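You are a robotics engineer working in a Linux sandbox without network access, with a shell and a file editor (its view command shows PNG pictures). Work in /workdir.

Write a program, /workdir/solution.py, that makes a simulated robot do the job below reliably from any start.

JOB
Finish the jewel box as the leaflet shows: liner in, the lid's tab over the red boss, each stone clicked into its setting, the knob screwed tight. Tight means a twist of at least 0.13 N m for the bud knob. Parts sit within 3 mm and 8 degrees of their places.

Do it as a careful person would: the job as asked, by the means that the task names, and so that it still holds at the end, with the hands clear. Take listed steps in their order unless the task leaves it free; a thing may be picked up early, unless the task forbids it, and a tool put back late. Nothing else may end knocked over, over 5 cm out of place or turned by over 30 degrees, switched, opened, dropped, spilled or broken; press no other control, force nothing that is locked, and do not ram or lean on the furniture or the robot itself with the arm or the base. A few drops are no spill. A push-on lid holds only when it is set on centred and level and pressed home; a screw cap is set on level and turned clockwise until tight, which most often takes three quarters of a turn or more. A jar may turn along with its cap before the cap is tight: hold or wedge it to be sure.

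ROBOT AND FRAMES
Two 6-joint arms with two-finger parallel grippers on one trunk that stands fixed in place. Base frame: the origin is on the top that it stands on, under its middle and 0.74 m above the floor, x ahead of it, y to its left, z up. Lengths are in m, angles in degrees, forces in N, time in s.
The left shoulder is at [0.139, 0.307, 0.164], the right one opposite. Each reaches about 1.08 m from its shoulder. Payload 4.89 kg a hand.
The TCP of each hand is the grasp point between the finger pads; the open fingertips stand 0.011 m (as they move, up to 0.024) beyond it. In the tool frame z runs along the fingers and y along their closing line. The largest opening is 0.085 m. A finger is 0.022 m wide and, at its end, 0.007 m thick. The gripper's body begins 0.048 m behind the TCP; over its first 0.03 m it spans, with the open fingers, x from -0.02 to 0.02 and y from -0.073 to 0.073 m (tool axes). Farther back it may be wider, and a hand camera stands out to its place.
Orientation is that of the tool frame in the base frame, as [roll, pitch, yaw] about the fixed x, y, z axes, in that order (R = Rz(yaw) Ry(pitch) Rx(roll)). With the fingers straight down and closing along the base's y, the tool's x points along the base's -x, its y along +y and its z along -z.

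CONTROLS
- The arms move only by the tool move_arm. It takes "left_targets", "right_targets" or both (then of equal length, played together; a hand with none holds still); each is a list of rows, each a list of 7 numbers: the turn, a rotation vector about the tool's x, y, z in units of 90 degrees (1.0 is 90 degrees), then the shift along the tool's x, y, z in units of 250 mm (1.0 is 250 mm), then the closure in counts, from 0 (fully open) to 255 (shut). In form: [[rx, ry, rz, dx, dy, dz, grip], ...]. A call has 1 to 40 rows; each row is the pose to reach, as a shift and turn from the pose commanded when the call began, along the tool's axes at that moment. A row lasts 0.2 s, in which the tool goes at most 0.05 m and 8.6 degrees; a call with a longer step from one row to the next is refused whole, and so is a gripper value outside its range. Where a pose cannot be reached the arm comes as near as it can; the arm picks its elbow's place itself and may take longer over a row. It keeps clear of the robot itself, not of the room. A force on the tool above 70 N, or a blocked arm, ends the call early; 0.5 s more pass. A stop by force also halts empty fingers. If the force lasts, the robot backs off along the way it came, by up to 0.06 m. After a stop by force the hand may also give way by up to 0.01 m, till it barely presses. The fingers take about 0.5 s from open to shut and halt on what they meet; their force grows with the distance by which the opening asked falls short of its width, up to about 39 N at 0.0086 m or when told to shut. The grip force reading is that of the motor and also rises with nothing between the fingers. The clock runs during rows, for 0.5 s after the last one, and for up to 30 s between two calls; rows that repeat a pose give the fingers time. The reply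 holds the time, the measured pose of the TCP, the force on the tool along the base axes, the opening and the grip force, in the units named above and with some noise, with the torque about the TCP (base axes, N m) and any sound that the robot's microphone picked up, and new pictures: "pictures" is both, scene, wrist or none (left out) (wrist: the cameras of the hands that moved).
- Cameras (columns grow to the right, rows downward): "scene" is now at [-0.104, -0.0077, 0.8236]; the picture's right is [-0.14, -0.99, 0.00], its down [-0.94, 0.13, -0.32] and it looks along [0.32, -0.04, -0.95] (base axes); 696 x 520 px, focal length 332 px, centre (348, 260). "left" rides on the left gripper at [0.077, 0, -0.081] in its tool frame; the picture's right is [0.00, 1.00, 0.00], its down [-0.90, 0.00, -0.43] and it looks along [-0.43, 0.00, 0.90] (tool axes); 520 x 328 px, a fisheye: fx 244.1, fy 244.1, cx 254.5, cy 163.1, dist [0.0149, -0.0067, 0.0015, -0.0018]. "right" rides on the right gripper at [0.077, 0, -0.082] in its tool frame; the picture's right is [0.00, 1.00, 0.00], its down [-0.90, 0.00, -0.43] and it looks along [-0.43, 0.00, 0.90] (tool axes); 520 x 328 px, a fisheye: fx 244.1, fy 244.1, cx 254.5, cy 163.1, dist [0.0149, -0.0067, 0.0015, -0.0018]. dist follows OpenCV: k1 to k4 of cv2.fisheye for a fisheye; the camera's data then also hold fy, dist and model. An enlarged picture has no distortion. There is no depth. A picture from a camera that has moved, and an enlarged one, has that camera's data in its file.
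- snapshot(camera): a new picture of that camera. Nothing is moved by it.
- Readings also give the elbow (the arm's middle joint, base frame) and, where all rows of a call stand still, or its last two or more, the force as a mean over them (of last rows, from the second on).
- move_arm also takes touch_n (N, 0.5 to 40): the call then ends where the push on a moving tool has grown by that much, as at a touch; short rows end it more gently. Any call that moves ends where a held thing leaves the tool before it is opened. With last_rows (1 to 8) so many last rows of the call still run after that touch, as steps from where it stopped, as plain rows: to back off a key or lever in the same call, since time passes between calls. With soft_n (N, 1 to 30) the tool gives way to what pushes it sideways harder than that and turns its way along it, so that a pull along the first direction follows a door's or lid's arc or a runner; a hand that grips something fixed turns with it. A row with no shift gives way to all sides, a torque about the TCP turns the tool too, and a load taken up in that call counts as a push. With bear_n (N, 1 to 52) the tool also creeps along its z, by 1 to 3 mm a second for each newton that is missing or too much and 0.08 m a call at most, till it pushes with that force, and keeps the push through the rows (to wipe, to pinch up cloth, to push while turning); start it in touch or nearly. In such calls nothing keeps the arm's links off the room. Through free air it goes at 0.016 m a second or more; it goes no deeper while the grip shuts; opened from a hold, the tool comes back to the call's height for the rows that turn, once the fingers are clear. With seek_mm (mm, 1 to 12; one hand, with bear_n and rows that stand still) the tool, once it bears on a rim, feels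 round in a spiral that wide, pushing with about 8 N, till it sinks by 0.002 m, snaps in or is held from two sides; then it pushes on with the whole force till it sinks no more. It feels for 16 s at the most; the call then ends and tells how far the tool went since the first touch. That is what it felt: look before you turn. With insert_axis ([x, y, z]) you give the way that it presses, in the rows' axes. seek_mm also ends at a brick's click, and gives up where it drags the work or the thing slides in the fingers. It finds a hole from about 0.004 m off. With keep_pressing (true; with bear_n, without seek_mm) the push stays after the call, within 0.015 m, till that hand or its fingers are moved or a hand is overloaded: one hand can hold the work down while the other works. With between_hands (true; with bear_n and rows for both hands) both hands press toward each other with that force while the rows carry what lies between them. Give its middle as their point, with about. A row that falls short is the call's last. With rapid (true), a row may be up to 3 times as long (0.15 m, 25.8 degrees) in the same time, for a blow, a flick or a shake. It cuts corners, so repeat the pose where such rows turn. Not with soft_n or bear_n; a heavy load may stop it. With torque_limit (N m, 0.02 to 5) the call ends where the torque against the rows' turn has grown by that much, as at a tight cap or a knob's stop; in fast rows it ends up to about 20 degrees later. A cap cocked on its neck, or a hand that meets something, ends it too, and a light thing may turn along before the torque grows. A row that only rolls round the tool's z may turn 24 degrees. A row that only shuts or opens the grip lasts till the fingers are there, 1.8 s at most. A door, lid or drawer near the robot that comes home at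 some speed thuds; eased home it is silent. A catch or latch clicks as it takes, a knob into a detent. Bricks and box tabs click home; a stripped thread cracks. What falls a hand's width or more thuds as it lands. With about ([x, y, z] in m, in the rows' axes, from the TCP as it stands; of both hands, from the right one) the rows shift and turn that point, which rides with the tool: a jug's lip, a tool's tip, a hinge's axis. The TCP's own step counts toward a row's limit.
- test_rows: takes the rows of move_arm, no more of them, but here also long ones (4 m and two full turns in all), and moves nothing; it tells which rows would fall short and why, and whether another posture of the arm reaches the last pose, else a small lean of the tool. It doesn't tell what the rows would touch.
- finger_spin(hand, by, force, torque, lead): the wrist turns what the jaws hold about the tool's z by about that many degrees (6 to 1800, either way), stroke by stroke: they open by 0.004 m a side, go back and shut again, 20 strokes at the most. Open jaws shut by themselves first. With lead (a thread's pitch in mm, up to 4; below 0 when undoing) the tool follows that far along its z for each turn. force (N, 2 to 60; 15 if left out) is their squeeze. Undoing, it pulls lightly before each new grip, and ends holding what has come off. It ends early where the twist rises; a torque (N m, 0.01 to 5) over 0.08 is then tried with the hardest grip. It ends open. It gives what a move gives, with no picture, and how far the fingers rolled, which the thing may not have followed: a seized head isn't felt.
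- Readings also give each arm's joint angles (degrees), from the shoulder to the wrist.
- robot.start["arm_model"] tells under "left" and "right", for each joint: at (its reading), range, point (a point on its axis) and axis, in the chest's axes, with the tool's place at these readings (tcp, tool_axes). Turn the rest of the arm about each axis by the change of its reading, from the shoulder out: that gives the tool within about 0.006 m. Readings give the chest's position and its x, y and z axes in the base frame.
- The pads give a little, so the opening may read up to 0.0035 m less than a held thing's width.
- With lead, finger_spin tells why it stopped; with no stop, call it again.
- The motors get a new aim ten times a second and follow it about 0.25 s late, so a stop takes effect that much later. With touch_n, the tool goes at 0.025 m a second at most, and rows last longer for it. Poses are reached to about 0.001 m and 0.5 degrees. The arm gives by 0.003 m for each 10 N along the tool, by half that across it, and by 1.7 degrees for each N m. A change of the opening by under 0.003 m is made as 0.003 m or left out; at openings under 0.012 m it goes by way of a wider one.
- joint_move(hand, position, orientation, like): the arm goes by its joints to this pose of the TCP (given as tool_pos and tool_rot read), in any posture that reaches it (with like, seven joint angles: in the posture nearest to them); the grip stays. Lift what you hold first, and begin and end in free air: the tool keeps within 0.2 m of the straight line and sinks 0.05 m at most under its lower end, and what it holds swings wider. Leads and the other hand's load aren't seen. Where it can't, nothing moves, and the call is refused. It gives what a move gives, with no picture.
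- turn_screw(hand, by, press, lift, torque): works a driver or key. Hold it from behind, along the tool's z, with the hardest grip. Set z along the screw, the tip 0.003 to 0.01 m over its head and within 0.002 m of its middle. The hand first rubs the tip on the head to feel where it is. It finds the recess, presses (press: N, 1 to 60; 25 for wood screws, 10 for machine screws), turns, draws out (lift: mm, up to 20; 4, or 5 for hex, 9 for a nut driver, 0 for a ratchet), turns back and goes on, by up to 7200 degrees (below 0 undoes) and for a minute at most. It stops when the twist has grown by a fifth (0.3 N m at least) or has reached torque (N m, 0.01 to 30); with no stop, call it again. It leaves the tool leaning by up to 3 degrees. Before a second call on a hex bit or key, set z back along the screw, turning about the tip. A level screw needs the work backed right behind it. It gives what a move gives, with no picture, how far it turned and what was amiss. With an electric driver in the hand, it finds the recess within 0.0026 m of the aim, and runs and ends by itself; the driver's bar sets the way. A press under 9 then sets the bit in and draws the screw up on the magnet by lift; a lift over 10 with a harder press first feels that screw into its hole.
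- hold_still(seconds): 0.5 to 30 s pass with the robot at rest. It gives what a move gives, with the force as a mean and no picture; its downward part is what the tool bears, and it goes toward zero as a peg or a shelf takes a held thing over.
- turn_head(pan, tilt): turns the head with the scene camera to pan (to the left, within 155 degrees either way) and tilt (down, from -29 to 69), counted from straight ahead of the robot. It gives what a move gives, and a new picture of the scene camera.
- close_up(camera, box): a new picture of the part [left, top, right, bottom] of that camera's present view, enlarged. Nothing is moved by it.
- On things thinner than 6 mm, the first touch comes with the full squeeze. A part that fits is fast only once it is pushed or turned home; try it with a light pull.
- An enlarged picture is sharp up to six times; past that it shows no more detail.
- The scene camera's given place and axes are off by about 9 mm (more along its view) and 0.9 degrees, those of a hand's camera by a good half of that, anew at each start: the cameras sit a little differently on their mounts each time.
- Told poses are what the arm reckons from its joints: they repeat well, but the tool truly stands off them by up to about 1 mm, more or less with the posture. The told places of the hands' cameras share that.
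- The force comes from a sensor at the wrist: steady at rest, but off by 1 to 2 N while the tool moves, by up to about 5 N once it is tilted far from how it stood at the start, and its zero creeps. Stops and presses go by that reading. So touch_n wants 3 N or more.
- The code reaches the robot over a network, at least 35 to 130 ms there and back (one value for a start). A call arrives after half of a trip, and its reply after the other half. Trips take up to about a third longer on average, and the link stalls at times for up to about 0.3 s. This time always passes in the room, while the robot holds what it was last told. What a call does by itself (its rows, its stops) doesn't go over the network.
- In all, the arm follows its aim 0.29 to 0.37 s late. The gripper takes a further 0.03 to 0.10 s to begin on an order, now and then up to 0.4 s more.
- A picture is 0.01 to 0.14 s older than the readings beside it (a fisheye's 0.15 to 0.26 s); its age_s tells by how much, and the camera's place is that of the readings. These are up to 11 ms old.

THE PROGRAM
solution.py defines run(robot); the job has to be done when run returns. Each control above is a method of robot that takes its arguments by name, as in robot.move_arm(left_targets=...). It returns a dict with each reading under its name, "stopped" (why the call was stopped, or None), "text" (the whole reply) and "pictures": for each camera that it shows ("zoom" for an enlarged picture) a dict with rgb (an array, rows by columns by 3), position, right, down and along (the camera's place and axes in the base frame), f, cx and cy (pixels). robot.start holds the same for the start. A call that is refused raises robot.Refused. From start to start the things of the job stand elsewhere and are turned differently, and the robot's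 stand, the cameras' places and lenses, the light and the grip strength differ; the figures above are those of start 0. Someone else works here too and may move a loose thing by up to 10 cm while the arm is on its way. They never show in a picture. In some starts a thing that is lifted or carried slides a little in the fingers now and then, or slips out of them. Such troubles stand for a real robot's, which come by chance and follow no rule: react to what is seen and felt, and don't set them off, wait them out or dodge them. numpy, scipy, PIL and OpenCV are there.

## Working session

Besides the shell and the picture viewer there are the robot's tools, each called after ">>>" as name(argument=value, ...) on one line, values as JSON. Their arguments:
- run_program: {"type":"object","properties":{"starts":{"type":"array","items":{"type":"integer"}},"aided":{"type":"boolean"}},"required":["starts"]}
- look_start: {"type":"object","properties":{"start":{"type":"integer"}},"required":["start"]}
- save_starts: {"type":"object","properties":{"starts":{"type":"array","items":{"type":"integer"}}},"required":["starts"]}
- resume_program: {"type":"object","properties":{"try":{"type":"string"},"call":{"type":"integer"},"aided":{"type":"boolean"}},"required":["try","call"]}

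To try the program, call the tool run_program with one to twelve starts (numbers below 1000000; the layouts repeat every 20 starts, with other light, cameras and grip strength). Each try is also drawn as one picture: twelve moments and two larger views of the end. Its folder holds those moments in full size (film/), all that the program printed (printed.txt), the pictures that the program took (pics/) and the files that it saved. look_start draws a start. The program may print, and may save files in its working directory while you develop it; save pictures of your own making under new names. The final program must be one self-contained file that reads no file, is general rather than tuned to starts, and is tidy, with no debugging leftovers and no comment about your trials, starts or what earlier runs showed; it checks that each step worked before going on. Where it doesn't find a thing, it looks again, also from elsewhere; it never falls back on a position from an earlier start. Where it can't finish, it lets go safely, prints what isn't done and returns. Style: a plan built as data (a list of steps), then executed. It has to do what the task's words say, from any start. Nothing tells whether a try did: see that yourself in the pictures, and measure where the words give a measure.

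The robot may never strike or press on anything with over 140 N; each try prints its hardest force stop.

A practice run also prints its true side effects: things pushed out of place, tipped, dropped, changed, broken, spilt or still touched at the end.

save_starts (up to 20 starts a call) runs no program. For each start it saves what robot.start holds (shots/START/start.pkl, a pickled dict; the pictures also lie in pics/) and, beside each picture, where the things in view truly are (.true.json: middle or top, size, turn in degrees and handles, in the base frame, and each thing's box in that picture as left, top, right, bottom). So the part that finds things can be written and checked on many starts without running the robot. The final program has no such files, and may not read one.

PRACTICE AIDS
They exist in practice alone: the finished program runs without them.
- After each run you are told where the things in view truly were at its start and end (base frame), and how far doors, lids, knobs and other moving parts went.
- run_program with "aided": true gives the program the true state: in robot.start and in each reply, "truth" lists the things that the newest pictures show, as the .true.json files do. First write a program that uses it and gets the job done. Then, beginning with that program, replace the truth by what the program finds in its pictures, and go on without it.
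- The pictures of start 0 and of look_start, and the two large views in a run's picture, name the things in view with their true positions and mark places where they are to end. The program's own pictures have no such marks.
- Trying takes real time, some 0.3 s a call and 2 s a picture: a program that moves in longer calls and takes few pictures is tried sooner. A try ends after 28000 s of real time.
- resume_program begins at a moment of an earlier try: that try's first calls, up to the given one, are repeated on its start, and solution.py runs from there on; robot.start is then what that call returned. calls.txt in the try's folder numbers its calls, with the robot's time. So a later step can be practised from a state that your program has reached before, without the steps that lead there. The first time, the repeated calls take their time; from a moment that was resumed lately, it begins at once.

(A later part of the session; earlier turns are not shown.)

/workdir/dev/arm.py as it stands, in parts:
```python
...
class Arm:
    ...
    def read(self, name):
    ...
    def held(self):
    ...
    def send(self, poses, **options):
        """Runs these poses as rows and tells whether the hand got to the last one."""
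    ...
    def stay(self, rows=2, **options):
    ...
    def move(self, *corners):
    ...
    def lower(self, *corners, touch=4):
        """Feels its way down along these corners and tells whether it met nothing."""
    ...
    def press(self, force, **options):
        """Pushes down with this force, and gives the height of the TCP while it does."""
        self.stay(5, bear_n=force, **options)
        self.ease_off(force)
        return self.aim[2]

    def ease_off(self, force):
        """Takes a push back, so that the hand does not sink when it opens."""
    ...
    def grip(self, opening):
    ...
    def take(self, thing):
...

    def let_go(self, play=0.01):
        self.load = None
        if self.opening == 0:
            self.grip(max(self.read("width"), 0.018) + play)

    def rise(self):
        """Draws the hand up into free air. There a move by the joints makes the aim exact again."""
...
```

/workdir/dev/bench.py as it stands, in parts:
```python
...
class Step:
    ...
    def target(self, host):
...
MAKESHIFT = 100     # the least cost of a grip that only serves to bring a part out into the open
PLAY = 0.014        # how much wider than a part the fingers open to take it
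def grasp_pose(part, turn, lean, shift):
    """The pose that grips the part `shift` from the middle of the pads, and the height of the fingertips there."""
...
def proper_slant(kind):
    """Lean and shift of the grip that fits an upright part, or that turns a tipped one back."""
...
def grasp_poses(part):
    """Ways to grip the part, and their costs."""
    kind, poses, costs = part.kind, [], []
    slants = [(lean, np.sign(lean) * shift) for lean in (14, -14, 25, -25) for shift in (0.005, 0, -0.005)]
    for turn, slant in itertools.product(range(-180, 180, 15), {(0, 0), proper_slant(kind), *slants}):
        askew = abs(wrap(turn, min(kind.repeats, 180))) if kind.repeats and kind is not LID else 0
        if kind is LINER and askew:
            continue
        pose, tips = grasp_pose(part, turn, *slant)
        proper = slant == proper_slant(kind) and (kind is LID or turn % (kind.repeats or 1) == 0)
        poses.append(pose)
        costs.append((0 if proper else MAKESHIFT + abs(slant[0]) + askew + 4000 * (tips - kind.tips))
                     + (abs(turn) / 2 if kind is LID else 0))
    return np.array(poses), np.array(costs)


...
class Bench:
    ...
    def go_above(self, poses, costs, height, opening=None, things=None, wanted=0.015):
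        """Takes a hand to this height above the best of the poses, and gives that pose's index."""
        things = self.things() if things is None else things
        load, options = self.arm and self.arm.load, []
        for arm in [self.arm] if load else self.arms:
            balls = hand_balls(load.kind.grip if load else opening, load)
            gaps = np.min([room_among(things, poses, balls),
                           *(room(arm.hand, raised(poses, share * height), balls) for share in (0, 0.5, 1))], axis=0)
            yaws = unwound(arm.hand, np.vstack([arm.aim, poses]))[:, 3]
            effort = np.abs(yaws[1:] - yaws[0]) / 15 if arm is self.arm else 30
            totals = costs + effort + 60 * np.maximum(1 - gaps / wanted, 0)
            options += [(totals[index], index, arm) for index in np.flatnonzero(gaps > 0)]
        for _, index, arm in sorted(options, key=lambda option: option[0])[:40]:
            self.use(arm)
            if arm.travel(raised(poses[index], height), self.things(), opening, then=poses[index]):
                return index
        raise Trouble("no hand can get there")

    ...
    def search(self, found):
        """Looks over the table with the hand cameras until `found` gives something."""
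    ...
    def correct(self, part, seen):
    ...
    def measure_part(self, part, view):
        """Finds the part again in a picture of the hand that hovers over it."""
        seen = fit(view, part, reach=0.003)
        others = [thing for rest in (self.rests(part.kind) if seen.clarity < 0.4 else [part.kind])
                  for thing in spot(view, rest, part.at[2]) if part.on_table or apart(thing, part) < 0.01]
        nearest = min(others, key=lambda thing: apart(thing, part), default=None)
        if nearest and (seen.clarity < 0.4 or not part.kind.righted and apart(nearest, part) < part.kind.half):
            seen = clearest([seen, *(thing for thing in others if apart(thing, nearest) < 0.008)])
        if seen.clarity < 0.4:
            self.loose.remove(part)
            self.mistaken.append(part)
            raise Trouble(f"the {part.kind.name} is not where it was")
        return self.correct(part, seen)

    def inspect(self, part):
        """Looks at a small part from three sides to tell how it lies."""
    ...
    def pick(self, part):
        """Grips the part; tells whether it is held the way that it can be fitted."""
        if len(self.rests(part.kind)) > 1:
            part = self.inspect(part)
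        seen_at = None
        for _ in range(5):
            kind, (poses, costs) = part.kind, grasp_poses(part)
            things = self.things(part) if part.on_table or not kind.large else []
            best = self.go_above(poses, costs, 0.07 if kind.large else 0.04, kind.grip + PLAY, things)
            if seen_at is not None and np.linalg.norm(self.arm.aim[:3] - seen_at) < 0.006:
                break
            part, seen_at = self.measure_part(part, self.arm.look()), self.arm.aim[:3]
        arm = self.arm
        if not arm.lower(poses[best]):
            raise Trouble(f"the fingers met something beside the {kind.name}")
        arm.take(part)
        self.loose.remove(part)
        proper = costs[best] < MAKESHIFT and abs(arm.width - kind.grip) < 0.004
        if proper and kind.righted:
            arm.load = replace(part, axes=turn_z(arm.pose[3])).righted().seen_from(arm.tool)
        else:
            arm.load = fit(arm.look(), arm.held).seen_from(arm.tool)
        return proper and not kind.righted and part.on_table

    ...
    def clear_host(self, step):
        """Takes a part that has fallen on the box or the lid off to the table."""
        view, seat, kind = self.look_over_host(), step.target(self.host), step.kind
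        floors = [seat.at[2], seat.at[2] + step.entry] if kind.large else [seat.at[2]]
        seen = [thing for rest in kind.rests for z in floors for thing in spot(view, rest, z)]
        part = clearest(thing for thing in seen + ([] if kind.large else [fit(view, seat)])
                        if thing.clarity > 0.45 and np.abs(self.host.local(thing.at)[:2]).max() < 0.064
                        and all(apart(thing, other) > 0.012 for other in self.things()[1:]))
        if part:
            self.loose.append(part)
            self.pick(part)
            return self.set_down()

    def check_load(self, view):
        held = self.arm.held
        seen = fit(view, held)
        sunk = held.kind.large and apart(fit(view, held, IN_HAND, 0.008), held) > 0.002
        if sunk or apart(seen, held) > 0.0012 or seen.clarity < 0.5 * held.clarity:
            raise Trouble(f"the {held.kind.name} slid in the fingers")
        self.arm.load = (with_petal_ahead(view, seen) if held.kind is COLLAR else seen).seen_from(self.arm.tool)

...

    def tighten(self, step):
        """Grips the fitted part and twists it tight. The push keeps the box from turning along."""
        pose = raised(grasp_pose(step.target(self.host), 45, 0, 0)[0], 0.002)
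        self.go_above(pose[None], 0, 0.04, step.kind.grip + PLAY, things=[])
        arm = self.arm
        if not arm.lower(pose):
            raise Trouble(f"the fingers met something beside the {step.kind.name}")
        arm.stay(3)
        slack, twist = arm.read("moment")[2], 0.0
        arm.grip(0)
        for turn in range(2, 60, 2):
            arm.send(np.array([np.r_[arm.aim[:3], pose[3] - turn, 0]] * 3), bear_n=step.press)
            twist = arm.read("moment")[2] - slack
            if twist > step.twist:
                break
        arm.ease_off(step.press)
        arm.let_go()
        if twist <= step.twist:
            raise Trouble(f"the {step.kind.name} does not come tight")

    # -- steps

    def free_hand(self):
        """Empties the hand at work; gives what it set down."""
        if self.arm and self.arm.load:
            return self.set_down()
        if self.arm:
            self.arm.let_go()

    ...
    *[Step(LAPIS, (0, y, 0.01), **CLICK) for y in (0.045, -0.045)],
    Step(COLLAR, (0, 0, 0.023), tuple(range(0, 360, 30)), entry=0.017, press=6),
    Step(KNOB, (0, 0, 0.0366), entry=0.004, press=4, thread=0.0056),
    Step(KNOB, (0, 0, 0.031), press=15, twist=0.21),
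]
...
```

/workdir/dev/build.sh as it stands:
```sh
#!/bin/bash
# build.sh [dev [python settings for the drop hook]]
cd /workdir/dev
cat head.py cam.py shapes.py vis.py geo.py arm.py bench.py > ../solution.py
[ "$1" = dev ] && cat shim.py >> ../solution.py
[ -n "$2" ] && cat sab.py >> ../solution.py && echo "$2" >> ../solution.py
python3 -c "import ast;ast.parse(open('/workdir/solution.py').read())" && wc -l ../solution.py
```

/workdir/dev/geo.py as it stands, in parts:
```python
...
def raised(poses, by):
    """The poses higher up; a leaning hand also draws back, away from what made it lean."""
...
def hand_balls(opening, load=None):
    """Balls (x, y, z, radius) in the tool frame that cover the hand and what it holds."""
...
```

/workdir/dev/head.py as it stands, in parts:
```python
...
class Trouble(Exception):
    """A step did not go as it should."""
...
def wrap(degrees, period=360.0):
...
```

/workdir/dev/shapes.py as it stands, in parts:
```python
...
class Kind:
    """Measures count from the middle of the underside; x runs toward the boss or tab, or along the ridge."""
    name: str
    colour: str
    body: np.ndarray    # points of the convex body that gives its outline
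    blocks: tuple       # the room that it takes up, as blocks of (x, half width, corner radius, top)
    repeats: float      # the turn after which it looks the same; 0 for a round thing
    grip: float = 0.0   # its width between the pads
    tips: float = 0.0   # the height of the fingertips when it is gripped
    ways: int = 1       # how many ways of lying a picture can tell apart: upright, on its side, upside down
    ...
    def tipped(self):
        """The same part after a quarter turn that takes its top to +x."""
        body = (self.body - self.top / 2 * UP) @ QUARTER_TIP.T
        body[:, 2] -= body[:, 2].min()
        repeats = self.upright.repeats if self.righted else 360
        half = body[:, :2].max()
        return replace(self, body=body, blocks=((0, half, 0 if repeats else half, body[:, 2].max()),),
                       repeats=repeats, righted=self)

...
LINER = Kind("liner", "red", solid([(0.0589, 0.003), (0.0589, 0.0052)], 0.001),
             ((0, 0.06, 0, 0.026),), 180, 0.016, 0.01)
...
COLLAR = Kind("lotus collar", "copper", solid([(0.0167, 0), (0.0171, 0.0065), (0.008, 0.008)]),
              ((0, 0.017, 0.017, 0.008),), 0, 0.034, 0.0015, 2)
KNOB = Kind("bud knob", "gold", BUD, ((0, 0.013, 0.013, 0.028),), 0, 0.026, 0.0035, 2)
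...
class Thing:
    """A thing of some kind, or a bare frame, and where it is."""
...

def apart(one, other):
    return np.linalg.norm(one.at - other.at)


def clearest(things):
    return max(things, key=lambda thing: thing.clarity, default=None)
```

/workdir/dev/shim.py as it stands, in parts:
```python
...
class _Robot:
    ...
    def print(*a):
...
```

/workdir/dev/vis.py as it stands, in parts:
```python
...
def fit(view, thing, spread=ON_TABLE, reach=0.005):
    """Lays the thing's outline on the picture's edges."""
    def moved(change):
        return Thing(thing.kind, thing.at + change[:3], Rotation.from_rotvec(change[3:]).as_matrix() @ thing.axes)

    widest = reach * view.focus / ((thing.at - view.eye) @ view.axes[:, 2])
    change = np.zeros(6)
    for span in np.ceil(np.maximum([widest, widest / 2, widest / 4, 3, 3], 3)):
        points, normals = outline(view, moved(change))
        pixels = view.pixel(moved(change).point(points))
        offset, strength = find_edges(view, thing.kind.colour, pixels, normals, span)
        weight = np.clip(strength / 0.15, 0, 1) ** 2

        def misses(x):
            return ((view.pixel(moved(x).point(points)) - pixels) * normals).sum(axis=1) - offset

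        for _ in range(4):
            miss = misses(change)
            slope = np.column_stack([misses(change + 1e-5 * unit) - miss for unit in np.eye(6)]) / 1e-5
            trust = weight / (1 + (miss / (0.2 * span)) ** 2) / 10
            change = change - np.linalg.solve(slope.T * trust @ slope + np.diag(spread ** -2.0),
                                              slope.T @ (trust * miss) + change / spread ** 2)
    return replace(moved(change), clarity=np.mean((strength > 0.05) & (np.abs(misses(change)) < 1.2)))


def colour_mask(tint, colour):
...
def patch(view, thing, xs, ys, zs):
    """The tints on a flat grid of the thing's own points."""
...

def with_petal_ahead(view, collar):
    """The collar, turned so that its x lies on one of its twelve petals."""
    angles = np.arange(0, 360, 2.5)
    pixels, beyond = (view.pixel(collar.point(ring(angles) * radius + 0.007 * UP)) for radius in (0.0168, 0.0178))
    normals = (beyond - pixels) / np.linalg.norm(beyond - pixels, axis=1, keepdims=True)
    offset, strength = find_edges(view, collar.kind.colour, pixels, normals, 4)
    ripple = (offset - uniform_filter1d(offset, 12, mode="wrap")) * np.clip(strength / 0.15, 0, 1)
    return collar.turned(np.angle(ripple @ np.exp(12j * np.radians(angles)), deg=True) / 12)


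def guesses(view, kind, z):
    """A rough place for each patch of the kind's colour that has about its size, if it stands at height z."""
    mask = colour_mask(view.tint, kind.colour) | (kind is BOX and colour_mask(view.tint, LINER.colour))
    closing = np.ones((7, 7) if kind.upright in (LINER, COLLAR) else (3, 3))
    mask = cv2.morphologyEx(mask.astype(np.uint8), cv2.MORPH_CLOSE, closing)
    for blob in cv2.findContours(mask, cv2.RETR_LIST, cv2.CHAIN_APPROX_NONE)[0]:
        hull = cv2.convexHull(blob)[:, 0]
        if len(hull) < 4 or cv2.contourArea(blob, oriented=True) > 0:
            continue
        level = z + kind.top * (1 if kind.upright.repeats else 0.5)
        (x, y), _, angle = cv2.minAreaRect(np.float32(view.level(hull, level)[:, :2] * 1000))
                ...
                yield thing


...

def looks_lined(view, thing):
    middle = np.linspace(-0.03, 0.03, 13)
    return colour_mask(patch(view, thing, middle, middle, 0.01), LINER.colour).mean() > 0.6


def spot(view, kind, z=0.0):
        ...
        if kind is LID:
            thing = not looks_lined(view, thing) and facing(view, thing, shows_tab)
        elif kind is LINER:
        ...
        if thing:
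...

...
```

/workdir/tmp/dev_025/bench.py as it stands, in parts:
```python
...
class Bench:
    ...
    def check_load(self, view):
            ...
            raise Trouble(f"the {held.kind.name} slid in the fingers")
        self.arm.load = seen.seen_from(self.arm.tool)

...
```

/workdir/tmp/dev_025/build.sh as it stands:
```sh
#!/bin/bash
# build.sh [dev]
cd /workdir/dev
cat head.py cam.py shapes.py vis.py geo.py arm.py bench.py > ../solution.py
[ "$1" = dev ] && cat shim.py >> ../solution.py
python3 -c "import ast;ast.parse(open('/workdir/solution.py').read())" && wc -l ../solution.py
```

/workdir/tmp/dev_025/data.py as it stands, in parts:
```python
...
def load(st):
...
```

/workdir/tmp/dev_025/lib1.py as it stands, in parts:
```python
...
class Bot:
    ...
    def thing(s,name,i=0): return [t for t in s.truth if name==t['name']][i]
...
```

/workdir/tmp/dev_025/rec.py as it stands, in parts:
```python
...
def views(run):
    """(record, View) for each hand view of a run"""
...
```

```bash
cd /workdir && sed -n '/> fetch <liner/,/> do lid/p' runs/029_start12/log.txt | grep -v "joint\|picture" | cut -c1-220 | sed 's/the force on the tool changed by as much as was asked; the commanded p/TOUCH/' | head -42
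cat > tmp/t4.py <<'EOF'
import sys; sys.path.insert(0,'/workdir/dev')
from rec import *
for run in sorted(glob.glob('/workdir/runs/02[3-9]_start*')):
    out=[]
    try: vs=list(views(run))
    except Exception as e: continue
    for v,g in vs:
        for t in v['truth'] or []:
            if t['name']=='lotus collar' and t['tilt']==0 and t['centre'][2]<0.005 and np.linalg.norm(np.array(t['centre'])[:2]-v['tool'][0][:2])<0.008 and v['tool'][0][2]>0.05:
                view=g(); c=fit(view,Thing(COLLAR,np.array(t['centre'])*[1,1,0],np.eye(3)),reach=0.003)
                p=with_petal_ahead(view,c)
                out.append(round(wrap(p.yaw-t['yaw'],30),1))
    print(run.split('/')[-1],out)
EOF
python3 tmp/t4.py
```

```text
> fetch <liner [242.3, -221.2, 0.0] y-92.5 c0.97>
> pick <liner [242.3, -221.2, 0.0] y-92.5 c0.97>
#36 move_ l t44.9 11  [0.2426, -0.2212, 0.1039] [180.0, 0.1, 87.7] F[-1.7, -0.4, 1.0] M0.03 w0.0296   e[0.3, 0.0, -0.4]
#37 move_ l t45.9 2  [0.2424, -0.2209, 0.104] [-179.9, 0.2, 87.6] F[-1.5, -0.4, 0.2] M0.0 w0.0296   e[0.1, 0.3, -0.3]
> measure_part <liner [242.3, -221.2, 0.0] y-92.5 c0.97> 
< measure_part <liner [241.6, -220.6, -0.0] y-92.4 c0.86> 
#40 move_ l t47.0 1  [0.2414, -0.2206, 0.1041] [-179.9, 0.1, 87.6] F[-1.4, -0.6, -0.7] M0.02 w0.0296   e[-0.2, 0.0, -0.2]
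#41 move_ l t50.6 15 {'touch_n': 4} [0.2418, -0.2209, 0.0339] [-179.9, 0.1, 87.6] F[-0.9, -0.4, 0.5] M0.02 w0.0296   e[0.2, -0.3, -0.4]
#42 move_ l t51.9 2  [0.2418, -0.2209, 0.034] [-179.9, 0.1, 87.6] F[-0.8, 0.8, 1.5] M-0.06 w0.016   e[0.2, -0.3, -0.3]
#43 move_ l t53.0 2  [0.2418, -0.2209, 0.034] [-179.9, 0.1, 87.6] F[-0.6, -0.1, 0.4] M0.0 w0.016   e[0.2, -0.3, -0.3]
   truth in hand [-0.1 -0.8 21. ] yaw 87.0 tilt 0
< pick True <liner [0.1, 0.2, 34.0] y-180.0 c0.66>
< fetch  
> put_in liner(0, 0, 0.004)
#46 move_ l t55.4 8  [0.1303, -0.0494, 0.0935] [-180.0, 0.1, 90.2] F[-0.4, -0.8, -0.4] M-0.02 w0.016   e[-0.4, 0.3, -0.5]
#47 move_ l t56.5 2  [0.1307, -0.0499, 0.0935] [-180.0, 0.1, 90.3] F[-0.4, -0.6, -0.3] M-0.01 w0.016   e[0.0, -0.2, -0.5]
   truth in hand [-0.1  0.3 20.5] yaw 90.0 tilt 0
> check_load 
< check_load  <liner [0.1, 0.1, 34.0] y-180.0 c0.69>
#50 move_ l t57.5 1  [0.1307, -0.0499, 0.0935] [-180.0, 0.1, 90.3] F[-0.4, -0.3, -0.4] M0.0 w0.016   e[-0.0, -0.1, -0.5]
#51 move_ l t60.5 12 {'touch_n': 3} [0.1308, -0.0494, 0.0438] [-179.9, 0.1, 90.3] F[-1.1, -1.2, -0.1] M-0.01 w0.016 TOUCH  e[0.1, 0.4, 8.8]
> press_home liner(0, 0, 0.004) 0.037999683413726844
#52 move_ l t62.2 5 {'bear_n': 6} [0.1309, -0.0497, 0.0438] [179.9, 0.3, 90.3] F[-1.1, 1.2, 5.6] M-0.03 w0.016   e[0.1, -0.3, 0.0]
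#53 move_ l t63.0 1  [0.1308, -0.0496, 0.0438] [180.0, 0.2, 90.3] F[-1.1, -0.1, 0.6] M0.01 w0.016   e[-0.1, 0.1, 0.0]
#54 move_ l t80.3 5 {'bear_n': 6, 'seek_mm': 3} [0.1335, -0.0489, 0.0429] [-179.9, 0.3, 89.2] F[-4.5, 1.0, 5.2] M0.04 w0.016  {'the left tool went since the first touch': [0.0028, 0.0007, -0.0006]} e[2.6, 0.8, -0.9]
#55 move_ l t81.2 1  [0.1332, -0.0491, 0.0432] [-179.9, 0.1, 89.8] F[-2.5, -0.5, 0.4] M-0.1 w0.016   e[-0.3, -0.2, 0.3]
! press_home: the liner did not go home
! put_in: the liner did not go home
PRINT To fit the liner: the liner did not go home.
> free_hand 
> set_down 
#57 move_ l t83.6 8  [0.2027, -0.1997, 0.0633] [-179.9, -0.1, 90.7] F[-1.9, -0.8, -0.2] M0.01 w0.016   e[2.8, 0.4, -0.7]
#58 move_ l t85.6 9 {'touch_n': 4} [0.2027, -0.2003, 0.0395] [-179.9, 0.0, 90.8] F[-1.3, 0.4, 1.6] M-0.05 w0.016 TOUCH  e[2.8, -0.2, 20.5]
#59 move_ l t86.8 2  [0.203, -0.1993, 0.0394] [-179.9, 0.0, 90.8] F[-1.6, 0.1, 0.1] M0.0 w0.038   e[0.3, 1.0, -0.1]
#60 move_ l t87.9 2  [0.203, -0.1994, 0.0897] [-179.9, 0.0, 90.8] F[-0.8, -1.1, -0.4] M-0.01 w0.038   e[0.3, 0.9, 0.2]
< set_down <liner [202.8, -200.2, 0.0] y-89.2 c1.00> 
< free_hand <liner [202.8, -200.2, 0.0] y-89.2 c1.00> 
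> find_host 
> measure_host 
#63 move_ l t91.9 12  [0.0976, -0.0492, 0.1243] [180.0, -0.3, 0.2] F[-0.5, -0.6, 0.2] M-0.01 w0.0852   e[-0.2, 0.5, -0.7]
#64 move_ l t93.0 2  [0.0978, -0.0494, 0.1242] [-179.9, -0.2, 0.3] F[-0.8, -0.8, 0.6] M0.01 w0.0852   e[0.0, 0.3, -0.8]
< measure_host  <box [133.1, -48.7, 0.0] y-0.3 c0.96>
023_start12 []
023_start13 []
023_start14 []
023_start15 []
023_start16 []
023_start17 [np.float64(-0.1)]
023_start18 []
023_start19 []
025_start12 []
025_start14 [np.float64(-1.0)]
025_start16 []
025_start18 [np.float64(0.3)]
027_start1 []
028_start2 [np.float64(-0.1), np.float64(0.4), np.float64(0.5), np.float64(0.2)]
029_start12 []
029_start3 [np.float64(-1.3), np.float64(-1.1), np.float64(0.2), np.float64(2.4), np.float64(0.7)]
029_start5 [np.float64(1.2), np.float64(-0.4), np.float64(-2.9), np.float64(2.9), np.float64(-0.2), np.float64(-1.5), np.float64(-0.6), np.float64(-1.0)]
029_start8 [np.float64(-0.7), np.float64(-1.5), np.float64(4.6), np.float64(-0.2), np.float64(1.5), np.float64(-1.1), np.float64(1.0), np.float64(7.0), np.float64(2.6)]
```

```bash
cd /workdir && cat runs/02[0-9]_start*/log.txt | grep -o "'heard': '[^']*'" | sort | uniq -c; cat runs/02[0-9]_start*/log.txt | grep "heard" | grep -o "^#[0-9]* [a-z_]* . t[0-9.]* [0-9]* {[^}]*}" | cut -d' ' -f6- | sort | uniq -c;  for d in runs/029_start*; do echo $d; grep -A1 -B3 "heard" $d/log.txt | grep "bear_n\|press_home" | cut -c1-190 | head -6; done
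```

```text
      1 'heard': 'pop'
    101 'heard': 'snap'
     92 {'bear_n': 20}
      9 {'touch_n': 3}
runs/029_start12
> press_home turquoise stone(0.045, 0.045, 0.01) 0.07369788989964299
#189 move_ r t229.7 5 {'bear_n': 20} [0.1778, -0.0035, 0.074] [179.9, -0.2, -0.4] F[-2.8, -4.7, 20.5] M-0.04 w0.018  {'heard': 'snap'} e[-0.2, -0.3, -1.0]
> press_home turquoise stone(0.045, -0.045, 0.01) 0.07340263382725591
#326 move_ l t389.6 5 {'bear_n': 20} [0.178, -0.0936, 0.0737] [179.9, -0.1, -1.0] F[-4.1, 5.2, 20.6] M0.02 w0.018  {'heard': 'snap'} e[-0.4, -0.4, -1.3]
> press_home turquoise stone(-0.045, 0.045, 0.01) 0.0734007007878895
#393 move_ l t459.8 5 {'bear_n': 20} [0.0882, -0.003, 0.0737] [179.8, -0.1, -0.3] F[-3.7, 4.3, 19.3] M0.02 w0.018  {'heard': 'snap'} e[-0.1, 0.1, -1.4]
runs/029_start3
> press_home turquoise stone(0.045, 0.045, 0.01) 0.07340062280406837
#171 move_ r t218.8 5 {'bear_n': 20} [0.1762, -0.0054, 0.0735] [-180.0, 0.2, 0.2] F[-2.8, -5.3, 19.5] M0.01 w0.0179  {'heard': 'snap'} e[-0.1, 0.4, -1.3]
> press_home turquoise stone(0.045, -0.045, 0.01) 0.07350240874668673
#285 move_ l t344.4 5 {'bear_n': 20} [0.175, -0.096, 0.0736] [-179.9, -0.1, 0.1] F[-2.0, 4.6, 18.6] M-0.01 w0.0179  {'heard': 'snap'} e[-0.1, 0.1, -1.3]
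> press_home turquoise stone(-0.045, 0.045, 0.01) 0.07300498290216362
#323 move_ l t382.9 5 {'bear_n': 20} [0.0859, -0.0055, 0.0731] [-179.9, -0.1, 0.2] F[-1.6, 5.0, 19.9] M-0.02 w0.0179  {'heard': 'snap'} e[0.1, 0.3, -1.4]
runs/029_start5
> press_home turquoise stone(0.045, 0.045, 0.01) 0.07299975097745451
#297 move_ r t390.3 5 {'bear_n': 20} [0.1758, 0.0463, 0.0734] [-179.9, 0.0, -0.3] F[-2.1, -4.6, 19.5] M0.17 w0.018  {'heard': 'snap'} e[0.2, -0.2, -1.2]
> press_home turquoise stone(0.045, -0.045, 0.01) 0.07339898273205679
#336 move_ r t433.7 5 {'bear_n': 20} [0.1754, -0.0438, 0.0733] [-180.0, 0.1, -0.8] F[-2.6, -4.7, 20.2] M0.02 w0.018  {'heard': 'snap'} e[-0.3, -0.4, -1.0]
> press_home turquoise stone(-0.045, 0.045, 0.01) 0.07340003214949056
#375 move_ r t476.0 5 {'bear_n': 20} [0.085, 0.0465, 0.0736] [-180.0, 0.0, -0.5] F[-1.4, -5.8, 20.5] M0.01 w0.018  {'heard': 'snap'} e[0.3, 0.0, -1.3]
runs/029_start8
> press_home turquoise stone(0.045, 0.045, 0.01) 0.07290041141592579
> press_home turquoise stone(0.045, -0.045, 0.01) 0.07309959874315132
#224 move_ l t258.8 5 {'bear_n': 20} [0.1757, -0.0949, 0.073] [-179.9, 0.2, 0.5] F[-2.7, 5.6, 21.2] M0.03 w0.0179  {'heard': 'snap'} e[-0.5, 0.1, -1.6]
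> press_home turquoise stone(-0.045, 0.045, 0.01) 0.0732015904839021
#419 move_ r t485.3 5 {'bear_n': 20} [0.0853, -0.0044, 0.073] [179.9, -0.1, 0.7] F[-2.4, -5.6, 20.6] M-0.02 w0.0179  {'heard': 'snap'} e[-0.2, -0.2, -1.3]
> press_home turquoise stone(-0.045, -0.045, 0.01) 0.07350291409281136
```

```bash
cd /workdir && grep -B14 -A6 "'pop'" runs/02[0-9]_start*/log.txt | cut -c1-250 | sed 's/the force on the tool changed by as much as was asked; the commanded p/TOUCH/;s/^runs.//;s/.log.txt//'
```

```text
029_start5-#513 joint l t655.2 0  [0.3039, 0.6989, 0.498] [-179.7, -0.1, -110.0] F[-0.1, -0.5, -0.6] M0.02 w0.0597  
029_start5-#514 joint l t658.0 0  [-0.1717, 0.7082, 0.4981] [179.9, 0.2, -30.0] F[0.1, 0.0, -0.8] M0.01 w0.0597  
029_start5-#515 joint r t661.4 0  [0.304, -0.6981, 0.4976] [179.8, 0.0, 110.0] F[0.5, -0.1, -0.2] M-0.01 w0.0281  
029_start5-#516 joint r t664.0 0  [0.3759, -0.2285, 0.4985] [-179.7, 0.1, -170.2] F[0.7, 0.0, -0.2] M-0.03 w0.0281  
029_start5-#518 move_ r t668.1 15  [0.0686, 0.0573, 0.1119] [-179.9, 25.0, 120.0] F[0.7, -2.0, 0.3] M0.0 w0.0319   e[-1.0, -0.6, -0.3]
029_start5-#519 move_ r t669.3 2  [0.0688, 0.0572, 0.1121] [-179.8, 24.9, 120.1] F[0.7, -2.1, 0.6] M0.0 w0.0319   e[-0.8, -0.7, -0.1]
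029_start5-#520 picture
029_start5-> measure_part <coral// [88.3, 25.5, 44.0] y-1.6 c0.56> 
029_start5-< measure_part <coral// [88.9, 26.5, 44.0] y-5.4 c0.41> 
029_start5-#522 move_ r t670.6 1  [0.07, 0.0581, 0.1122] [-179.8, 24.9, 120.1] F[1.1, -1.4, 1.0] M-0.05 w0.0319   e[-0.1, -0.9, 0.0]
029_start5-#523 move_ r t673.4 10 {'touch_n': 4} [0.084, 0.0348, 0.0723] [-179.8, 24.9, 120.1] F[0.6, -1.6, 0.5] M-0.01 w0.0319   e[-0.1, 0.1, 0.1]
029_start5-#524 move_ r t674.8 2  [0.0848, 0.0348, 0.073] [179.8, 24.9, 119.9] F[4.6, -0.2, 2.2] M-0.06 w0.0177   e[0.7, 0.1, 0.8]
029_start5-< pick False <coral/ [-7.2, -0.7, 27.3] y-0.4 c0.41>
029_start5-> set_down 
029_start5:#526 move_ r t680.1 16  [0.2767, 0.0204, 0.0478] [179.9, -65.1, 112.3] F[1.0, 3.2, -0.6] M0.22 w0.0177  {'heard': 'pop'} e[0.1, -0.2, -0.3]
029_start5-#527 move_ r t682.6 11 {'touch_n': 4} [0.27, 0.0395, 0.0209] [179.9, -65.2, 112.3] F[1.5, 2.5, 0.6] M0.26 w0.0177 TOUCH  e[1.3, -0.6, 17.8]
029_start5-#528 move_ r t684.0 2  [0.2689, 0.0405, 0.0206] [179.8, -65.2, 112.3] F[0.4, 3.1, -0.2] M0.14 w0.0371   e[-1.1, 1.0, -0.3]
029_start5-#529 move_ r t685.2 2  [0.2791, 0.0147, 0.0709] [179.8, -65.2, 112.2] F[0.8, 3.0, -1.0] M0.18 w0.0371   e[-1.5, 1.1, 0.0]
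029_start5-#530 joint r t686.3 0  [0.2809, 0.0143, 0.0707] [179.8, -65.1, 112.4] F[1.6, 2.7, -0.4] M0.24 w0.0371  
029_start5-< set_down <coral/ [261.2, 59.4, 0.0] y112.4 c1.00> 
029_start5-< clear_host <coral/ [261.2, 59.4, 0.0] y112.4 c1.00> 
```

```bash
cd /workdir && cat runs/029_start5/printed.txt | cut -c1-150; awk '/^#4[6-9][0-9] |^#5[0-2][0-9] /{p=1} /^#53[0-9] /{p=0} p' runs/029_start5/log.txt | grep "^[<>!P]\|touch_n" | cut -c1-420 | sed 's/the force on the tool changed by as much as was asked; the commanded p/TOUCH/' | head -40; python3 - <<'EOF'
import pickle
V=pickle.load(open('/workdir/runs/029_start5/views.pkl','rb'))
for v in V:
    if 440<v['n']<560: print(v['n'],[(t['name'][6:11],t['centre'],t['tilt']) for t in v['truth'] or [] if 'coral' in t['name'] or 'turq' in t['name'] and t['centre'][0]<0.1 and t['centre'][1]>0])
EOF
```

```text
#120 t157.9 SABOTAGE turquoise stone [0.111 0.017 0.12 ]
#121 t159.5 To fit the turquoise stone: the turquoise stone slipped out of the fingers.
#205 t278.8 To fit the turquoise stone: the turquoise stone went down without a click, as it does upside down.
#407 t507.2 SABOTAGE turquoise stone [0.234 0.113 0.1  ]
#408 t508.8 To fit the turquoise stone: the turquoise stone slipped out of the fingers.
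#483 t611.5 SABOTAGE coral stone [0.174 0.001 0.115]
#484 t613.3 To fit the coral stone: the coral stone slipped out of the fingers.
#622 t791.1 SABOTAGE coral stone [0.091 0.004 0.125]
#623 t793.2 To fit the coral stone: the coral stone slipped out of the fingers.
#778 t983.2 SABOTAGE lotus collar [0.093 0.129 0.097]
#779 t984.8 To fit the lotus collar: the lotus collar slipped out of the fingers.
#832 t1078.7 To fit the lotus collar: the lotus collar did not go home.
#909 t1167.1 SABOTAGE bud knob [0.098 0.18  0.08 ]
#910 t1168.7 To fit the bud knob: the bud knob slipped out of the fingers.
#1006 t1460.5 To tighten the bud knob: the bud knob does not come tight.
#1055 t1534.4 To tighten the bud knob: the bud knob does not come tight.
calls 1094 time 1595.2 cpu 31
< measure_host  <lid [130.3, 0.3, 34.0] y-0.2 c0.82>
< do  
> do coral stone(0.045, 0, 0.01)
> free_hand 
< free_hand  
> fetch <coral [142.0, 213.1, -0.0] y34.3 c1.00>
> pick <coral [142.0, 213.1, -0.0] y34.3 c1.00>
> measure_part <coral [142.0, 213.1, -0.0] y34.3 c1.00> 
< measure_part <coral [141.4, 214.3, -0.0] y31.5 c0.97> 
#473 move_ r t598.1 8 {'touch_n': 4} [0.1417, 0.2143, 0.029] [-179.8, -0.1, -179.7] F[0.4, -0.3, 1.0] M0.01 w0.0319   e[0.3, 0.0, -0.3]
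< pick True <coral [0.7, -0.1, 29.1] y148.3 c0.58>
< fetch  
> put_in coral stone(0.045, 0, 0.01)
> measure_host 
< measure_host  <lid [130.2, 1.4, 34.0] y-0.2 c0.79>
> check_load 
< check_load  <coral [0.7, 0.1, 29.1] y158.0 c0.72>
PRINT SABOTAGE coral stone [0.174 0.001 0.115]
! put_in: the coral stone slipped out of the fingers
PRINT To fit the coral stone: the coral stone slipped out of the fingers.
> free_hand 
< free_hand  
> survey 
< survey  <lid [130.2, 1.4, 34.0] y-0.2 c0.79> <turquoise [175.3, 46.3, 44.0] y-0.2 c0.00> <turquoise [175.1, -43.7, 44.0] y-0.2 c0.00> <turquoise [85.3, 46.6, 44.0] y-0.2 c0.00> <turquoise [85.1, -43.4, 44.0] y-0.2 c0.00> <lotus [94.5, 161.1, 0.0] y3.1 c0.81> <lapis [172.5, 282.2, -0.0] y31.6 c1.00> <lapis [219.6, 291.6, -0.0] y29.9 c1.00> <bud [39.5, 293.5, 0.0] y63.7 c1.00> <coral [260.9, 301.1, -0.0] y42.1 c1.00>
> clear_host coral stone(0.045, 0, 0.01)
> pick <coral [86.2, 26.0, 44.0] y64.0 c0.60>
> inspect <coral [86.2, 26.0, 44.0] y64.0 c0.60>
> measure_part <coral [86.2, 26.0, 44.0] y64.0 c0.60> 
< measure_part <coral [86.7, 25.3, 44.0] y61.8 c0.62> 
< inspect <coral// [88.3, 25.5, 44.0] y-1.6 c0.56> 
> measure_part <coral// [88.3, 25.5, 44.0] y-1.6 c0.56> 
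< measure_part <coral// [88.9, 26.5, 44.0] y-5.4 c0.41> 
#523 move_ r t673.4 10 {'touch_n': 4} [0.084, 0.0348, 0.0723] [-179.8, 24.9, 120.1] F[0.6, -1.6, 0.5] M-0.01 w0.0319   e[-0.1, 0.1, 0.1]
< pick False <coral/ [-7.2, -0.7, 27.3] y-0.4 c0.41>
> set_down 
#527 move_ r t682.6 11 {'touch_n': 4} [0.27, 0.0395, 0.0209] [179.9, -65.2, 112.3] F[1.5, 2.5, 0.6] M0.26 w0.0177 TOUCH  e[1.3, -0.6, 17.8]
444 [(' turq', [0.085, 0.046, 0.052], 0), ('coral', [0.14, 0.214, 0.008], 0), ('coral', [0.259, 0.302, 0.008], 0)]
448 [(' turq', [0.097, 0.001, 0.103], 0), (' turq', [0.085, 0.046, 0.052], 0), ('coral', [0.14, 0.214, 0.008], 0), ('coral', [0.259, 0.302, 0.008], 0)]
460 [(' turq', [0.085, 0.046, 0.052], 0), ('coral', [0.14, 0.214, 0.008], 0), ('coral', [0.259, 0.302, 0.008], 0)]
470 [(' turq', [0.085, 0.046, 0.052], 0), ('coral', [0.14, 0.214, 0.008], 0), ('coral', [0.259, 0.302, 0.008], 0)]
476 [(' turq', [0.085, 0.046, 0.052], 0), ('coral', [0.14, 0.214, 0.008], 0), ('coral', [0.259, 0.302, 0.008], 0)]
481 [(' turq', [0.085, 0.046, 0.052], 0), ('coral', [0.099, 0.0, 0.103], 1), ('coral', [0.259, 0.302, 0.008], 0)]
498 [(' turq', [0.085, 0.046, 0.052], 0), ('coral', [0.089, 0.026, 0.052], 169), ('coral', [0.259, 0.302, 0.008], 0)]
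502 [(' turq', [0.085, 0.046, 0.052], 0), ('coral', [0.089, 0.026, 0.052], 169), ('coral', [0.259, 0.302, 0.008], 0)]
506 [(' turq', [0.085, 0.046, 0.052], 0), ('coral', [0.089, 0.026, 0.052], 169), ('coral', [0.259, 0.302, 0.008], 0)]
510 [(' turq', [0.085, 0.046, 0.052], 0), ('coral', [0.089, 0.026, 0.052], 169), ('coral', [0.259, 0.302, 0.008], 0)]
520 [(' turq', [0.085, 0.046, 0.052], 0), ('coral', [0.089, 0.026, 0.052], 169), ('coral', [0.259, 0.302, 0.008], 0)]
534 [(' turq', [0.078, 0.048, 0.053], 0), ('coral', [0.261, 0.06, 0.009], 90), ('coral', [0.259, 0.302, 0.008], 0)]
538 [(' turq', [0.078, 0.048, 0.053], 0), ('coral', [0.261, 0.06, 0.009], 90), ('coral', [0.259, 0.302, 0.008], 0)]
542 [(' turq', [0.078, 0.048, 0.053], 0), ('coral', [0.261, 0.06, 0.009], 90), ('coral', [0.259, 0.302, 0.008], 0)]
546 [(' turq', [0.078, 0.048, 0.053], 0), ('coral', [0.261, 0.06, 0.009], 90), ('coral', [0.259, 0.302, 0.008], 0)]
550 [(' turq', [0.078, 0.048, 0.053], 0), ('coral', [0.261, 0.06, 0.009], 90), ('coral', [0.259, 0.302, 0.008], 0)]
```

```bash
cd /workdir && for d in runs/02[0-9]_start*; do grep -H "" $d/printed.txt | grep -v "^.*calls\|SABOT" | sed 's/runs.//;s/.printed.txt//' | cut -c1-130; done | grep -v "^029\|^02[4-8]_start[12]:\|^030" | head -60; echo; grep -B12 "PRINT.*slipped" runs/025_start16/log.txt runs/026_start18/log.txt | grep "move_\|PRINT\|^.*> put" | sed 's/runs.//;s/.log.txt//' | cut -c1-170 | head -70
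```

```text
023_start12:#164 t188.4 turquoise stone: no hand can get there
023_start12:#200 t238.6 turquoise stone: no hand can get there
023_start12:#289 t341.5 turquoise stone: no hand can get there
023_start12:#607 t577.2 lapis stone: no hand can get there
023_start12:#638 t614.6 lapis stone: no hand can get there
023_start12:#669 t651.0 lapis stone: no hand can get there
023_start12:#700 t687.1 lapis stone: no hand can get there
023_start12:#731 t722.8 lapis stone: no hand can get there
023_start12:#762 t758.9 lapis stone: no hand can get there
023_start12:#762 t758.9 Stopped: the lapis stone could not be fitted. Not done: lapis stone, lotus collar, bud knob
023_start13:#149 t188.3 turquoise stone: no hand can get there
023_start13:#177 t230.2 turquoise stone: no hand can get there
023_start13:#273 t344.4 turquoise stone: no hand can get there
023_start13:#411 t515.9 lapis stone: no hand can get there
023_start13:#440 t559.5 lapis stone: no hand can get there
023_start13:#469 t603.3 lapis stone: no hand can get there
023_start13:#498 t647.3 lapis stone: no hand can get there
023_start13:#527 t691.1 lapis stone: no hand can get there
023_start13:#556 t734.8 lapis stone: no hand can get there
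023_start13:#556 t734.8 Stopped: the lapis stone could not be fitted. Not done: lapis stone, lotus collar, bud knob
023_start14:#109 t136.3 liner: the box is not to be seen
023_start14:#135 t169.7 liner: no hand can get there
023_start14:#168 t210.7 liner: no hand can get there
023_start14:#201 t251.7 liner: no hand can get there
023_start14:#234 t292.6 liner: no hand can get there
023_start14:#267 t334.0 liner: no hand can get there
023_start14:#267 t334.0 Stopped: the liner could not be fitted. Not done: liner, lid, turquoise stone, turquoise stone, turquoise 
023_start15:#164 t194.2 turquoise stone: no hand can get there
023_start15:#202 t252.0 turquoise stone: no hand can get there
023_start15:#292 t363.2 turquoise stone: no hand can get there
023_start15:#321 t405.6 turquoise stone: no hand can get there
023_start15:#349 t444.9 turquoise stone: no hand can get there
023_start15:#377 t484.2 turquoise stone: no hand can get there
023_start15:#405 t523.6 turquoise stone: no hand can get there
023_start15:#433 t563.3 turquoise stone: no hand can get there
023_start15:#433 t563.3 Stopped: the turquoise stone could not be fitted. Not done: turquoise stone, coral stone, coral stone, lap
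023_start16:#148 t183.7 turquoise stone: the turquoise stone slid in the fingers
023_start16:#176 t222.8 turquoise stone: no hand can get there
023_start16:#263 t335.0 turquoise stone: no hand can get there
023_start16:#421 t519.9 lapis stone: no hand can get there
023_start16:#450 t562.7 lapis stone: no hand can get there
023_start16:#479 t605.3 lapis stone: no hand can get there
023_start16:#508 t648.2 lapis stone: no hand can get there
023_start16:#510 t650.8 lapis stone: the lapis stone slipped out of the fingers
023_start16:#534 t686.3 lapis stone: the lapis stone slid in the fingers
023_start16:#534 t686.3 Stopped: the lapis stone could not be fitted. Not done: lapis stone, lotus collar, bud knob
023_start18:#44 t55.0 liner: no hand can get there
023_start18:#77 t95.4 liner: no hand can get there
023_start18:#110 t136.5 liner: no hand can get there
023_start18:#143 t176.9 liner: no hand can get there
023_start18:#176 t217.6 liner: no hand can get there
023_start18:#209 t258.3 liner: no hand can get there
023_start18:#209 t258.3 Stopped: the liner could not be fitted. Not done: liner, lid, turquoise stone, turquoise stone, turquoise 
023_start19:#148 t184.7 turquoise stone: no hand can get there
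023_start19:#237 t297.1 turquoise stone: no hand can get there
023_start19:#376 t466.9 lapis stone: no hand can get there
023_start19:#405 t509.8 lapis stone: no hand can get there
023_start19:#434 t552.4 lapis stone: no hand can get there
023_start19:#463 t595.4 lapis stone: no hand can get there
023_start19:#492 t638.3 lapis stone: no hand can get there

025_start16-#66 move_ l t80.2 1  [0.0319, -0.2231, 0.1075] [179.9, -0.1, 16.9] F[-0.2, 0.5, 0.4] M0.02 w0.038   e[0.1, 0.6, -0.4]
025_start16-#67 move_ l t83.9 15 {'touch_n': 4} [0.0318, -0.224, 0.0374] [179.8, -0.1, 16.9] F[-0.2, 0.2, 0.2] M0.01 w0.038   e[-0.0, -0.3, -0.5]
025_start16-#68 move_ l t85.2 2  [0.0318, -0.2239, 0.0375] [179.8, -0.1, 16.9] F[-0.1, 0.1, 0.4] M0.02 w0.0239   e[-0.0, -0.2, -0.4]
025_start16-#69 move_ l t86.4 2  [0.0318, -0.2239, 0.0374] [179.8, -0.1, 16.9] F[0.0, 0.8, 0.2] M0.02 w0.0239   e[-0.0, -0.2, -0.5]
025_start16-> put_in lid(0, 0, 0.034)
025_start16-#72 move_ l t89.6 11  [0.1303, -0.0491, 0.0982] [179.9, -0.1, 0.1] F[0.0, 0.1, -2.7] M0.01 w0.0055   e[-0.4, 0.8, -0.3]
025_start16:PRINT lid: the lid slipped out of the fingers
025_start16-#74 move_ l t91.8 6  [0.16, -0.22, 0.067] [179.9, 0.0, 0.1] F[-0.1, 0.3, -2.9] M0.01 w0.0055   e[-0.3, 0.1, -0.5]
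025_start16:PRINT lid: the lid slipped out of the fingers
025_start16-#76 move_ l t92.9 1  [0.1602, -0.2197, 0.0673] [180.0, 0.0, 0.1] F[-0.1, 0.0, -2.9] M0.02 w0.0055   e[-0.1, 0.4, -0.2]
025_start16:PRINT lid: the lid slipped out of the fingers
025_start16-#78 move_ l t94.3 1  [0.1602, -0.2197, 0.0672] [180.0, 0.0, 0.1] F[0.2, 0.1, -2.7] M0.01 w0.0055   e[-0.1, 0.4, -0.3]
025_start16:PRINT lid: the lid slipped out of the fingers
025_start16-#80 move_ l t95.4 1  [0.1601, -0.2197, 0.0673] [180.0, 0.0, 0.1] F[-0.2, 0.5, -2.7] M0.01 w0.0055   e[-0.2, 0.4, -0.2]
025_start16:PRINT lid: the lid slipped out of the fingers
025_start16-#82 move_ l t96.5 1  [0.1602, -0.2197, 0.0673] [180.0, 0.0, 0.1] F[-0.1, 0.4, -2.6] M0.01 w0.0055   e[-0.1, 0.4, -0.2]
025_start16:PRINT lid: the lid slipped out of the fingersgrep: runs/026_start18/log.txt: No such file or directory
```

```bash
cd /workdir && cp -r dev tmp/dev_029 && python3 - <<'EOF'
import re
def sub(f,a,b,n=1):
    s=open('dev/'+f).read(); assert s.count(a)>=1,(f,a); assert n==0 or s.count(a)==n,(f,a,s.count(a)); open('dev/'+f,'w').write(s.replace(a,b))
# collar on its flats
sub('shapes.py','((0, 0.017, 0.017, 0.008),), 0, 0.034, 0.0015, 2)','((0, 0.017, 0.017, 0.008),), 30, 0.033, 0.0015, 2)')
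sub('shapes.py','x runs toward the boss or tab, or along the ridge."""','x runs to the boss, the tab or a notch, or along the ridge."""')
sub('shapes.py','''        return replace(self, body=body, blocks=((0, half, 0 if repeats else half, body[:, 2].max()),),''','''        return replace(self, body=body, blocks=((0, half, 0 if repeats >= 90 else half, body[:, 2].max()),),''')
sub('shapes.py','\n\n\n\ndef apart','\n\n\ndef apart')
sub('vis.py','''    widest = reach''','''    if thing.kind.repeats < 90:     # a round outline tells nothing of the turn
        spread = np.r_[spread[:5], 1e-5]
    widest = reach''')
sub('vis.py','def with_petal_ahead(view, collar):\n    """The collar, turned so that its x lies on one of its twelve petals."""','def with_notch_ahead(view, collar):\n    """The collar, turned so that its x lies between two of its twelve petals. Gripped there, it cannot roll."""')
sub('vis.py','np.angle(ripple @','np.angle(-ripple @')
sub('vis.py','''def looks_lined(view, thing):
    middle = np.linspace(-0.03, 0.03, 13)
    return colour_mask(patch(view, thing, middle, middle, 0.01), LINER.colour).mean() > 0.6
''','''def filled(view, thing, colour):
    """Whether the middle of the thing has this colour."""
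    middle = np.linspace(-0.45, 0.45, 13) * thing.kind.half
    return colour_mask(patch(view, thing, middle, middle, thing.kind.top), colour).mean() > 0.5
''')
sub('vis.py','not looks_lined(view, thing)','not filled(view, thing, LINER.colour)')
sub('bench.py','''        return self.correct(part, seen)

    def inspect''','''        return self.correct(part, with_notch_ahead(view, seen) if seen.kind is COLLAR else seen)

    def inspect''')
sub('bench.py','(with_petal_ahead(view, seen) if held.kind is COLLAR else seen).seen_from','seen.seen_from')
sub('bench.py','tuple(range(0, 360, 30)), entry=0.017','tuple(range(15, 360, 30)), entry=0.017')
# the fingers' whole sweep has to be clear
sub('bench.py','''            balls = hand_balls(load.kind.grip if load else opening, load)
            gaps''','''            gaps''')
sub('bench.py','''        load, options = self.arm and self.arm.load, []
''','''        load, options = self.arm and self.arm.load, []
        openings = [load.kind.grip] if load else [opening, opening - PLAY]
        balls = np.vstack([hand_balls(width, load) for width in openings])
''')
sub('bench.py','''    slants = [(lean, np.sign(lean) * shift) for lean in (14, -14, 25, -25) for shift in (0.005, 0, -0.005)]
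    for turn, slant in itertools.product(range(-180, 180, 15), {(0, 0), proper_slant(kind), *slants}):''','''    slants = itertools.product((0, 14, -14, 25, -25), (0, 0.005, -0.005))
    for turn, slant in itertools.product(range(-180, 180, 15), {proper_slant(kind), *slants}):''')
sub('bench.py','''MAKESHIFT + abs(slant[0]) + askew + 4000 * (tips - kind.tips))''','''MAKESHIFT + abs(slant[0]) + askew + 4000 * (tips - kind.tips) + 500 * abs(slant[1]))''')
sub('bench.py','''        if not arm.lower(poses[best]):
            raise Trouble(f"the fingers met something beside the {kind.name}")
        arm.take(part)
        self.loose.remove(part)
        proper = costs[best] < MAKESHIFT and abs(arm.width - kind.grip) < 0.004
''','''        clear = arm.lower(poses[best])
        if not clear:
            arm.move(raised(arm.aim, 0.001))
            if arm.aim[2] - poses[best, 2] > 0.3 * kind.top + 0.001:
                raise Trouble(f"the fingers met something beside the {kind.name}")
        arm.take(part)
        self.loose.remove(part)
        proper = clear and costs[best] < MAKESHIFT and abs(arm.width - kind.grip) < 0.004
''')
sub('bench.py','''        part = clearest(thing for thing in seen + ([] if kind.large else [fit(view, seat)])
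                        if''','''        if not kind.large and filled(view, seat, kind.colour):
            seen.append(fit(view, seat))
        part = clearest(thing for thing in seen
                        if''')
# pressing and twisting
sub('arm.py','''        """Pushes down with this force, and gives the height of the TCP while it does."""
        self.stay(5, bear_n=force, **options)
''','''        """Pushes down with this force until the load sinks no more, and gives the height of the TCP then."""
        for _ in range(3):
            before = self.pose[2]
            self.stay(5, bear_n=force, **options)
            if self.pose[2] > before - 0.005:
                break
''')
sub('arm.py','''    def let_go(self''','''    def wring(self, twist, push):
        """One stroke of a quarter turn with the hardest grip; tells whether the twist was reached, where it ends."""
        start, opening, moments = self.aim, self.opening, []
        for _ in range(3):
            self.stay(3)
            moments.append(self.read("moment")[2])
        self.grip(0)
        for turn in range(3, 91, 3):
            self.send(np.array([np.r_[self.aim[:3], start[3] - turn, 0]] * 3), bear_n=push)
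            moments.append(self.read("moment")[2])
            sunk = self.pose[2] < start[2] - 0.003
            tight = not sunk and np.mean(moments[-2:]) - np.mean(moments[:3]) > twist
            if tight or sunk:
                break
        self.ease_off(push)
        self.grip(opening)
        return tight

    def let_go(self''')
s=open('dev/bench.py').read()
a=s.index('    def tighten(self, step):'); b=s.index('    # -- steps')
s=s[:a]+'''    def tighten(self, step):
        """Grips the fitted part and twists it tight. A light push keeps the box from turning along."""
        pose = raised(grasp_pose(step.target(self.host), 45, 0, 0)[0], 0.002)
        for _ in range(3):
            self.go_above(pose[None], 0, 0.04, step.kind.grip + PLAY, things=[])
            if not self.arm.lower(pose):
                raise Trouble(f"the fingers met something beside the {step.kind.name}")
            if self.arm.wring(step.twist, step.press):
                return
            self.arm.rise()
        raise Trouble(f"the {step.kind.name} does not come tight")

'''+s[b:]
s=s.replace('press=15, twist=0.21','press=5, twist=0.2')
open('dev/bench.py','w').write(s)
EOF
grep -n "0.011 \* np.sign" dev/bench.py; cat > dev/rep.py <<'EOF'
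import sys,glob,re
for d in sorted(glob.glob(f'/workdir/runs/{sys.argv[1]}_start*'),key=lambda d:int(d.split('start')[-1])):
    try: L=open(d+'/log.txt').read().split('\n')
    except FileNotFoundError: print(d,'no log'); continue
    cl=lambda pat:[float(m[1]) for l in L if (m:=re.match(pat+r'.*c(\d\.\d\d)>',l))]
    mn=lambda v:min(v) if v else None
    tw=[m[1] for l in L if (m:=re.search(r" 3 {'bear_n': 5}.* M(\S+)",l))]
    print(d.split('/')[-1],'tests',sum(' test ' in l for l in L),'ref',sum('REFUSED' in l for l in L),'setdown',sum(l.startswith('> set_down') for l in L),'surveys',sum(l.startswith('> survey') for l in L),
      'seek',sum('seek_mm' in l for l in L),'hard',sum("'bear_n': 48" in l for l in L),'host',mn(cl('< measure_host')),'part',mn(cl('< measure_part')),'held',mn(cl('< check_load')),
      'snaps',sum("'snap'" in l for l in L),'other',[m[1] for l in L if (m:=re.search("'heard': '([^']*)'",l)) and m[1]!='snap'],
      'rolled',sum(float(m[1]) for l in L if (m:=re.search(r"rolled': (-?[\d.]+)",l))),'twist',len(tw),*tw[-3:])
EOF
dev/build.sh dev
```

```text
29:    tips = max(part.kind.tips, 0.0015 + (0.011 * np.sign(lean) - shift) * np.sin(np.radians(lean)))
1296 ../solution.py
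```

```bash
cd /workdir && sed -i 's/level = z + kind.top \* (1 if kind.upright.repeats else 0.5)/level = z + kind.top * (1 if kind.upright.repeats >= 90 else 0.5)/' dev/vis.py && dev/build.sh dev
```

```text
1296 ../solution.py
```

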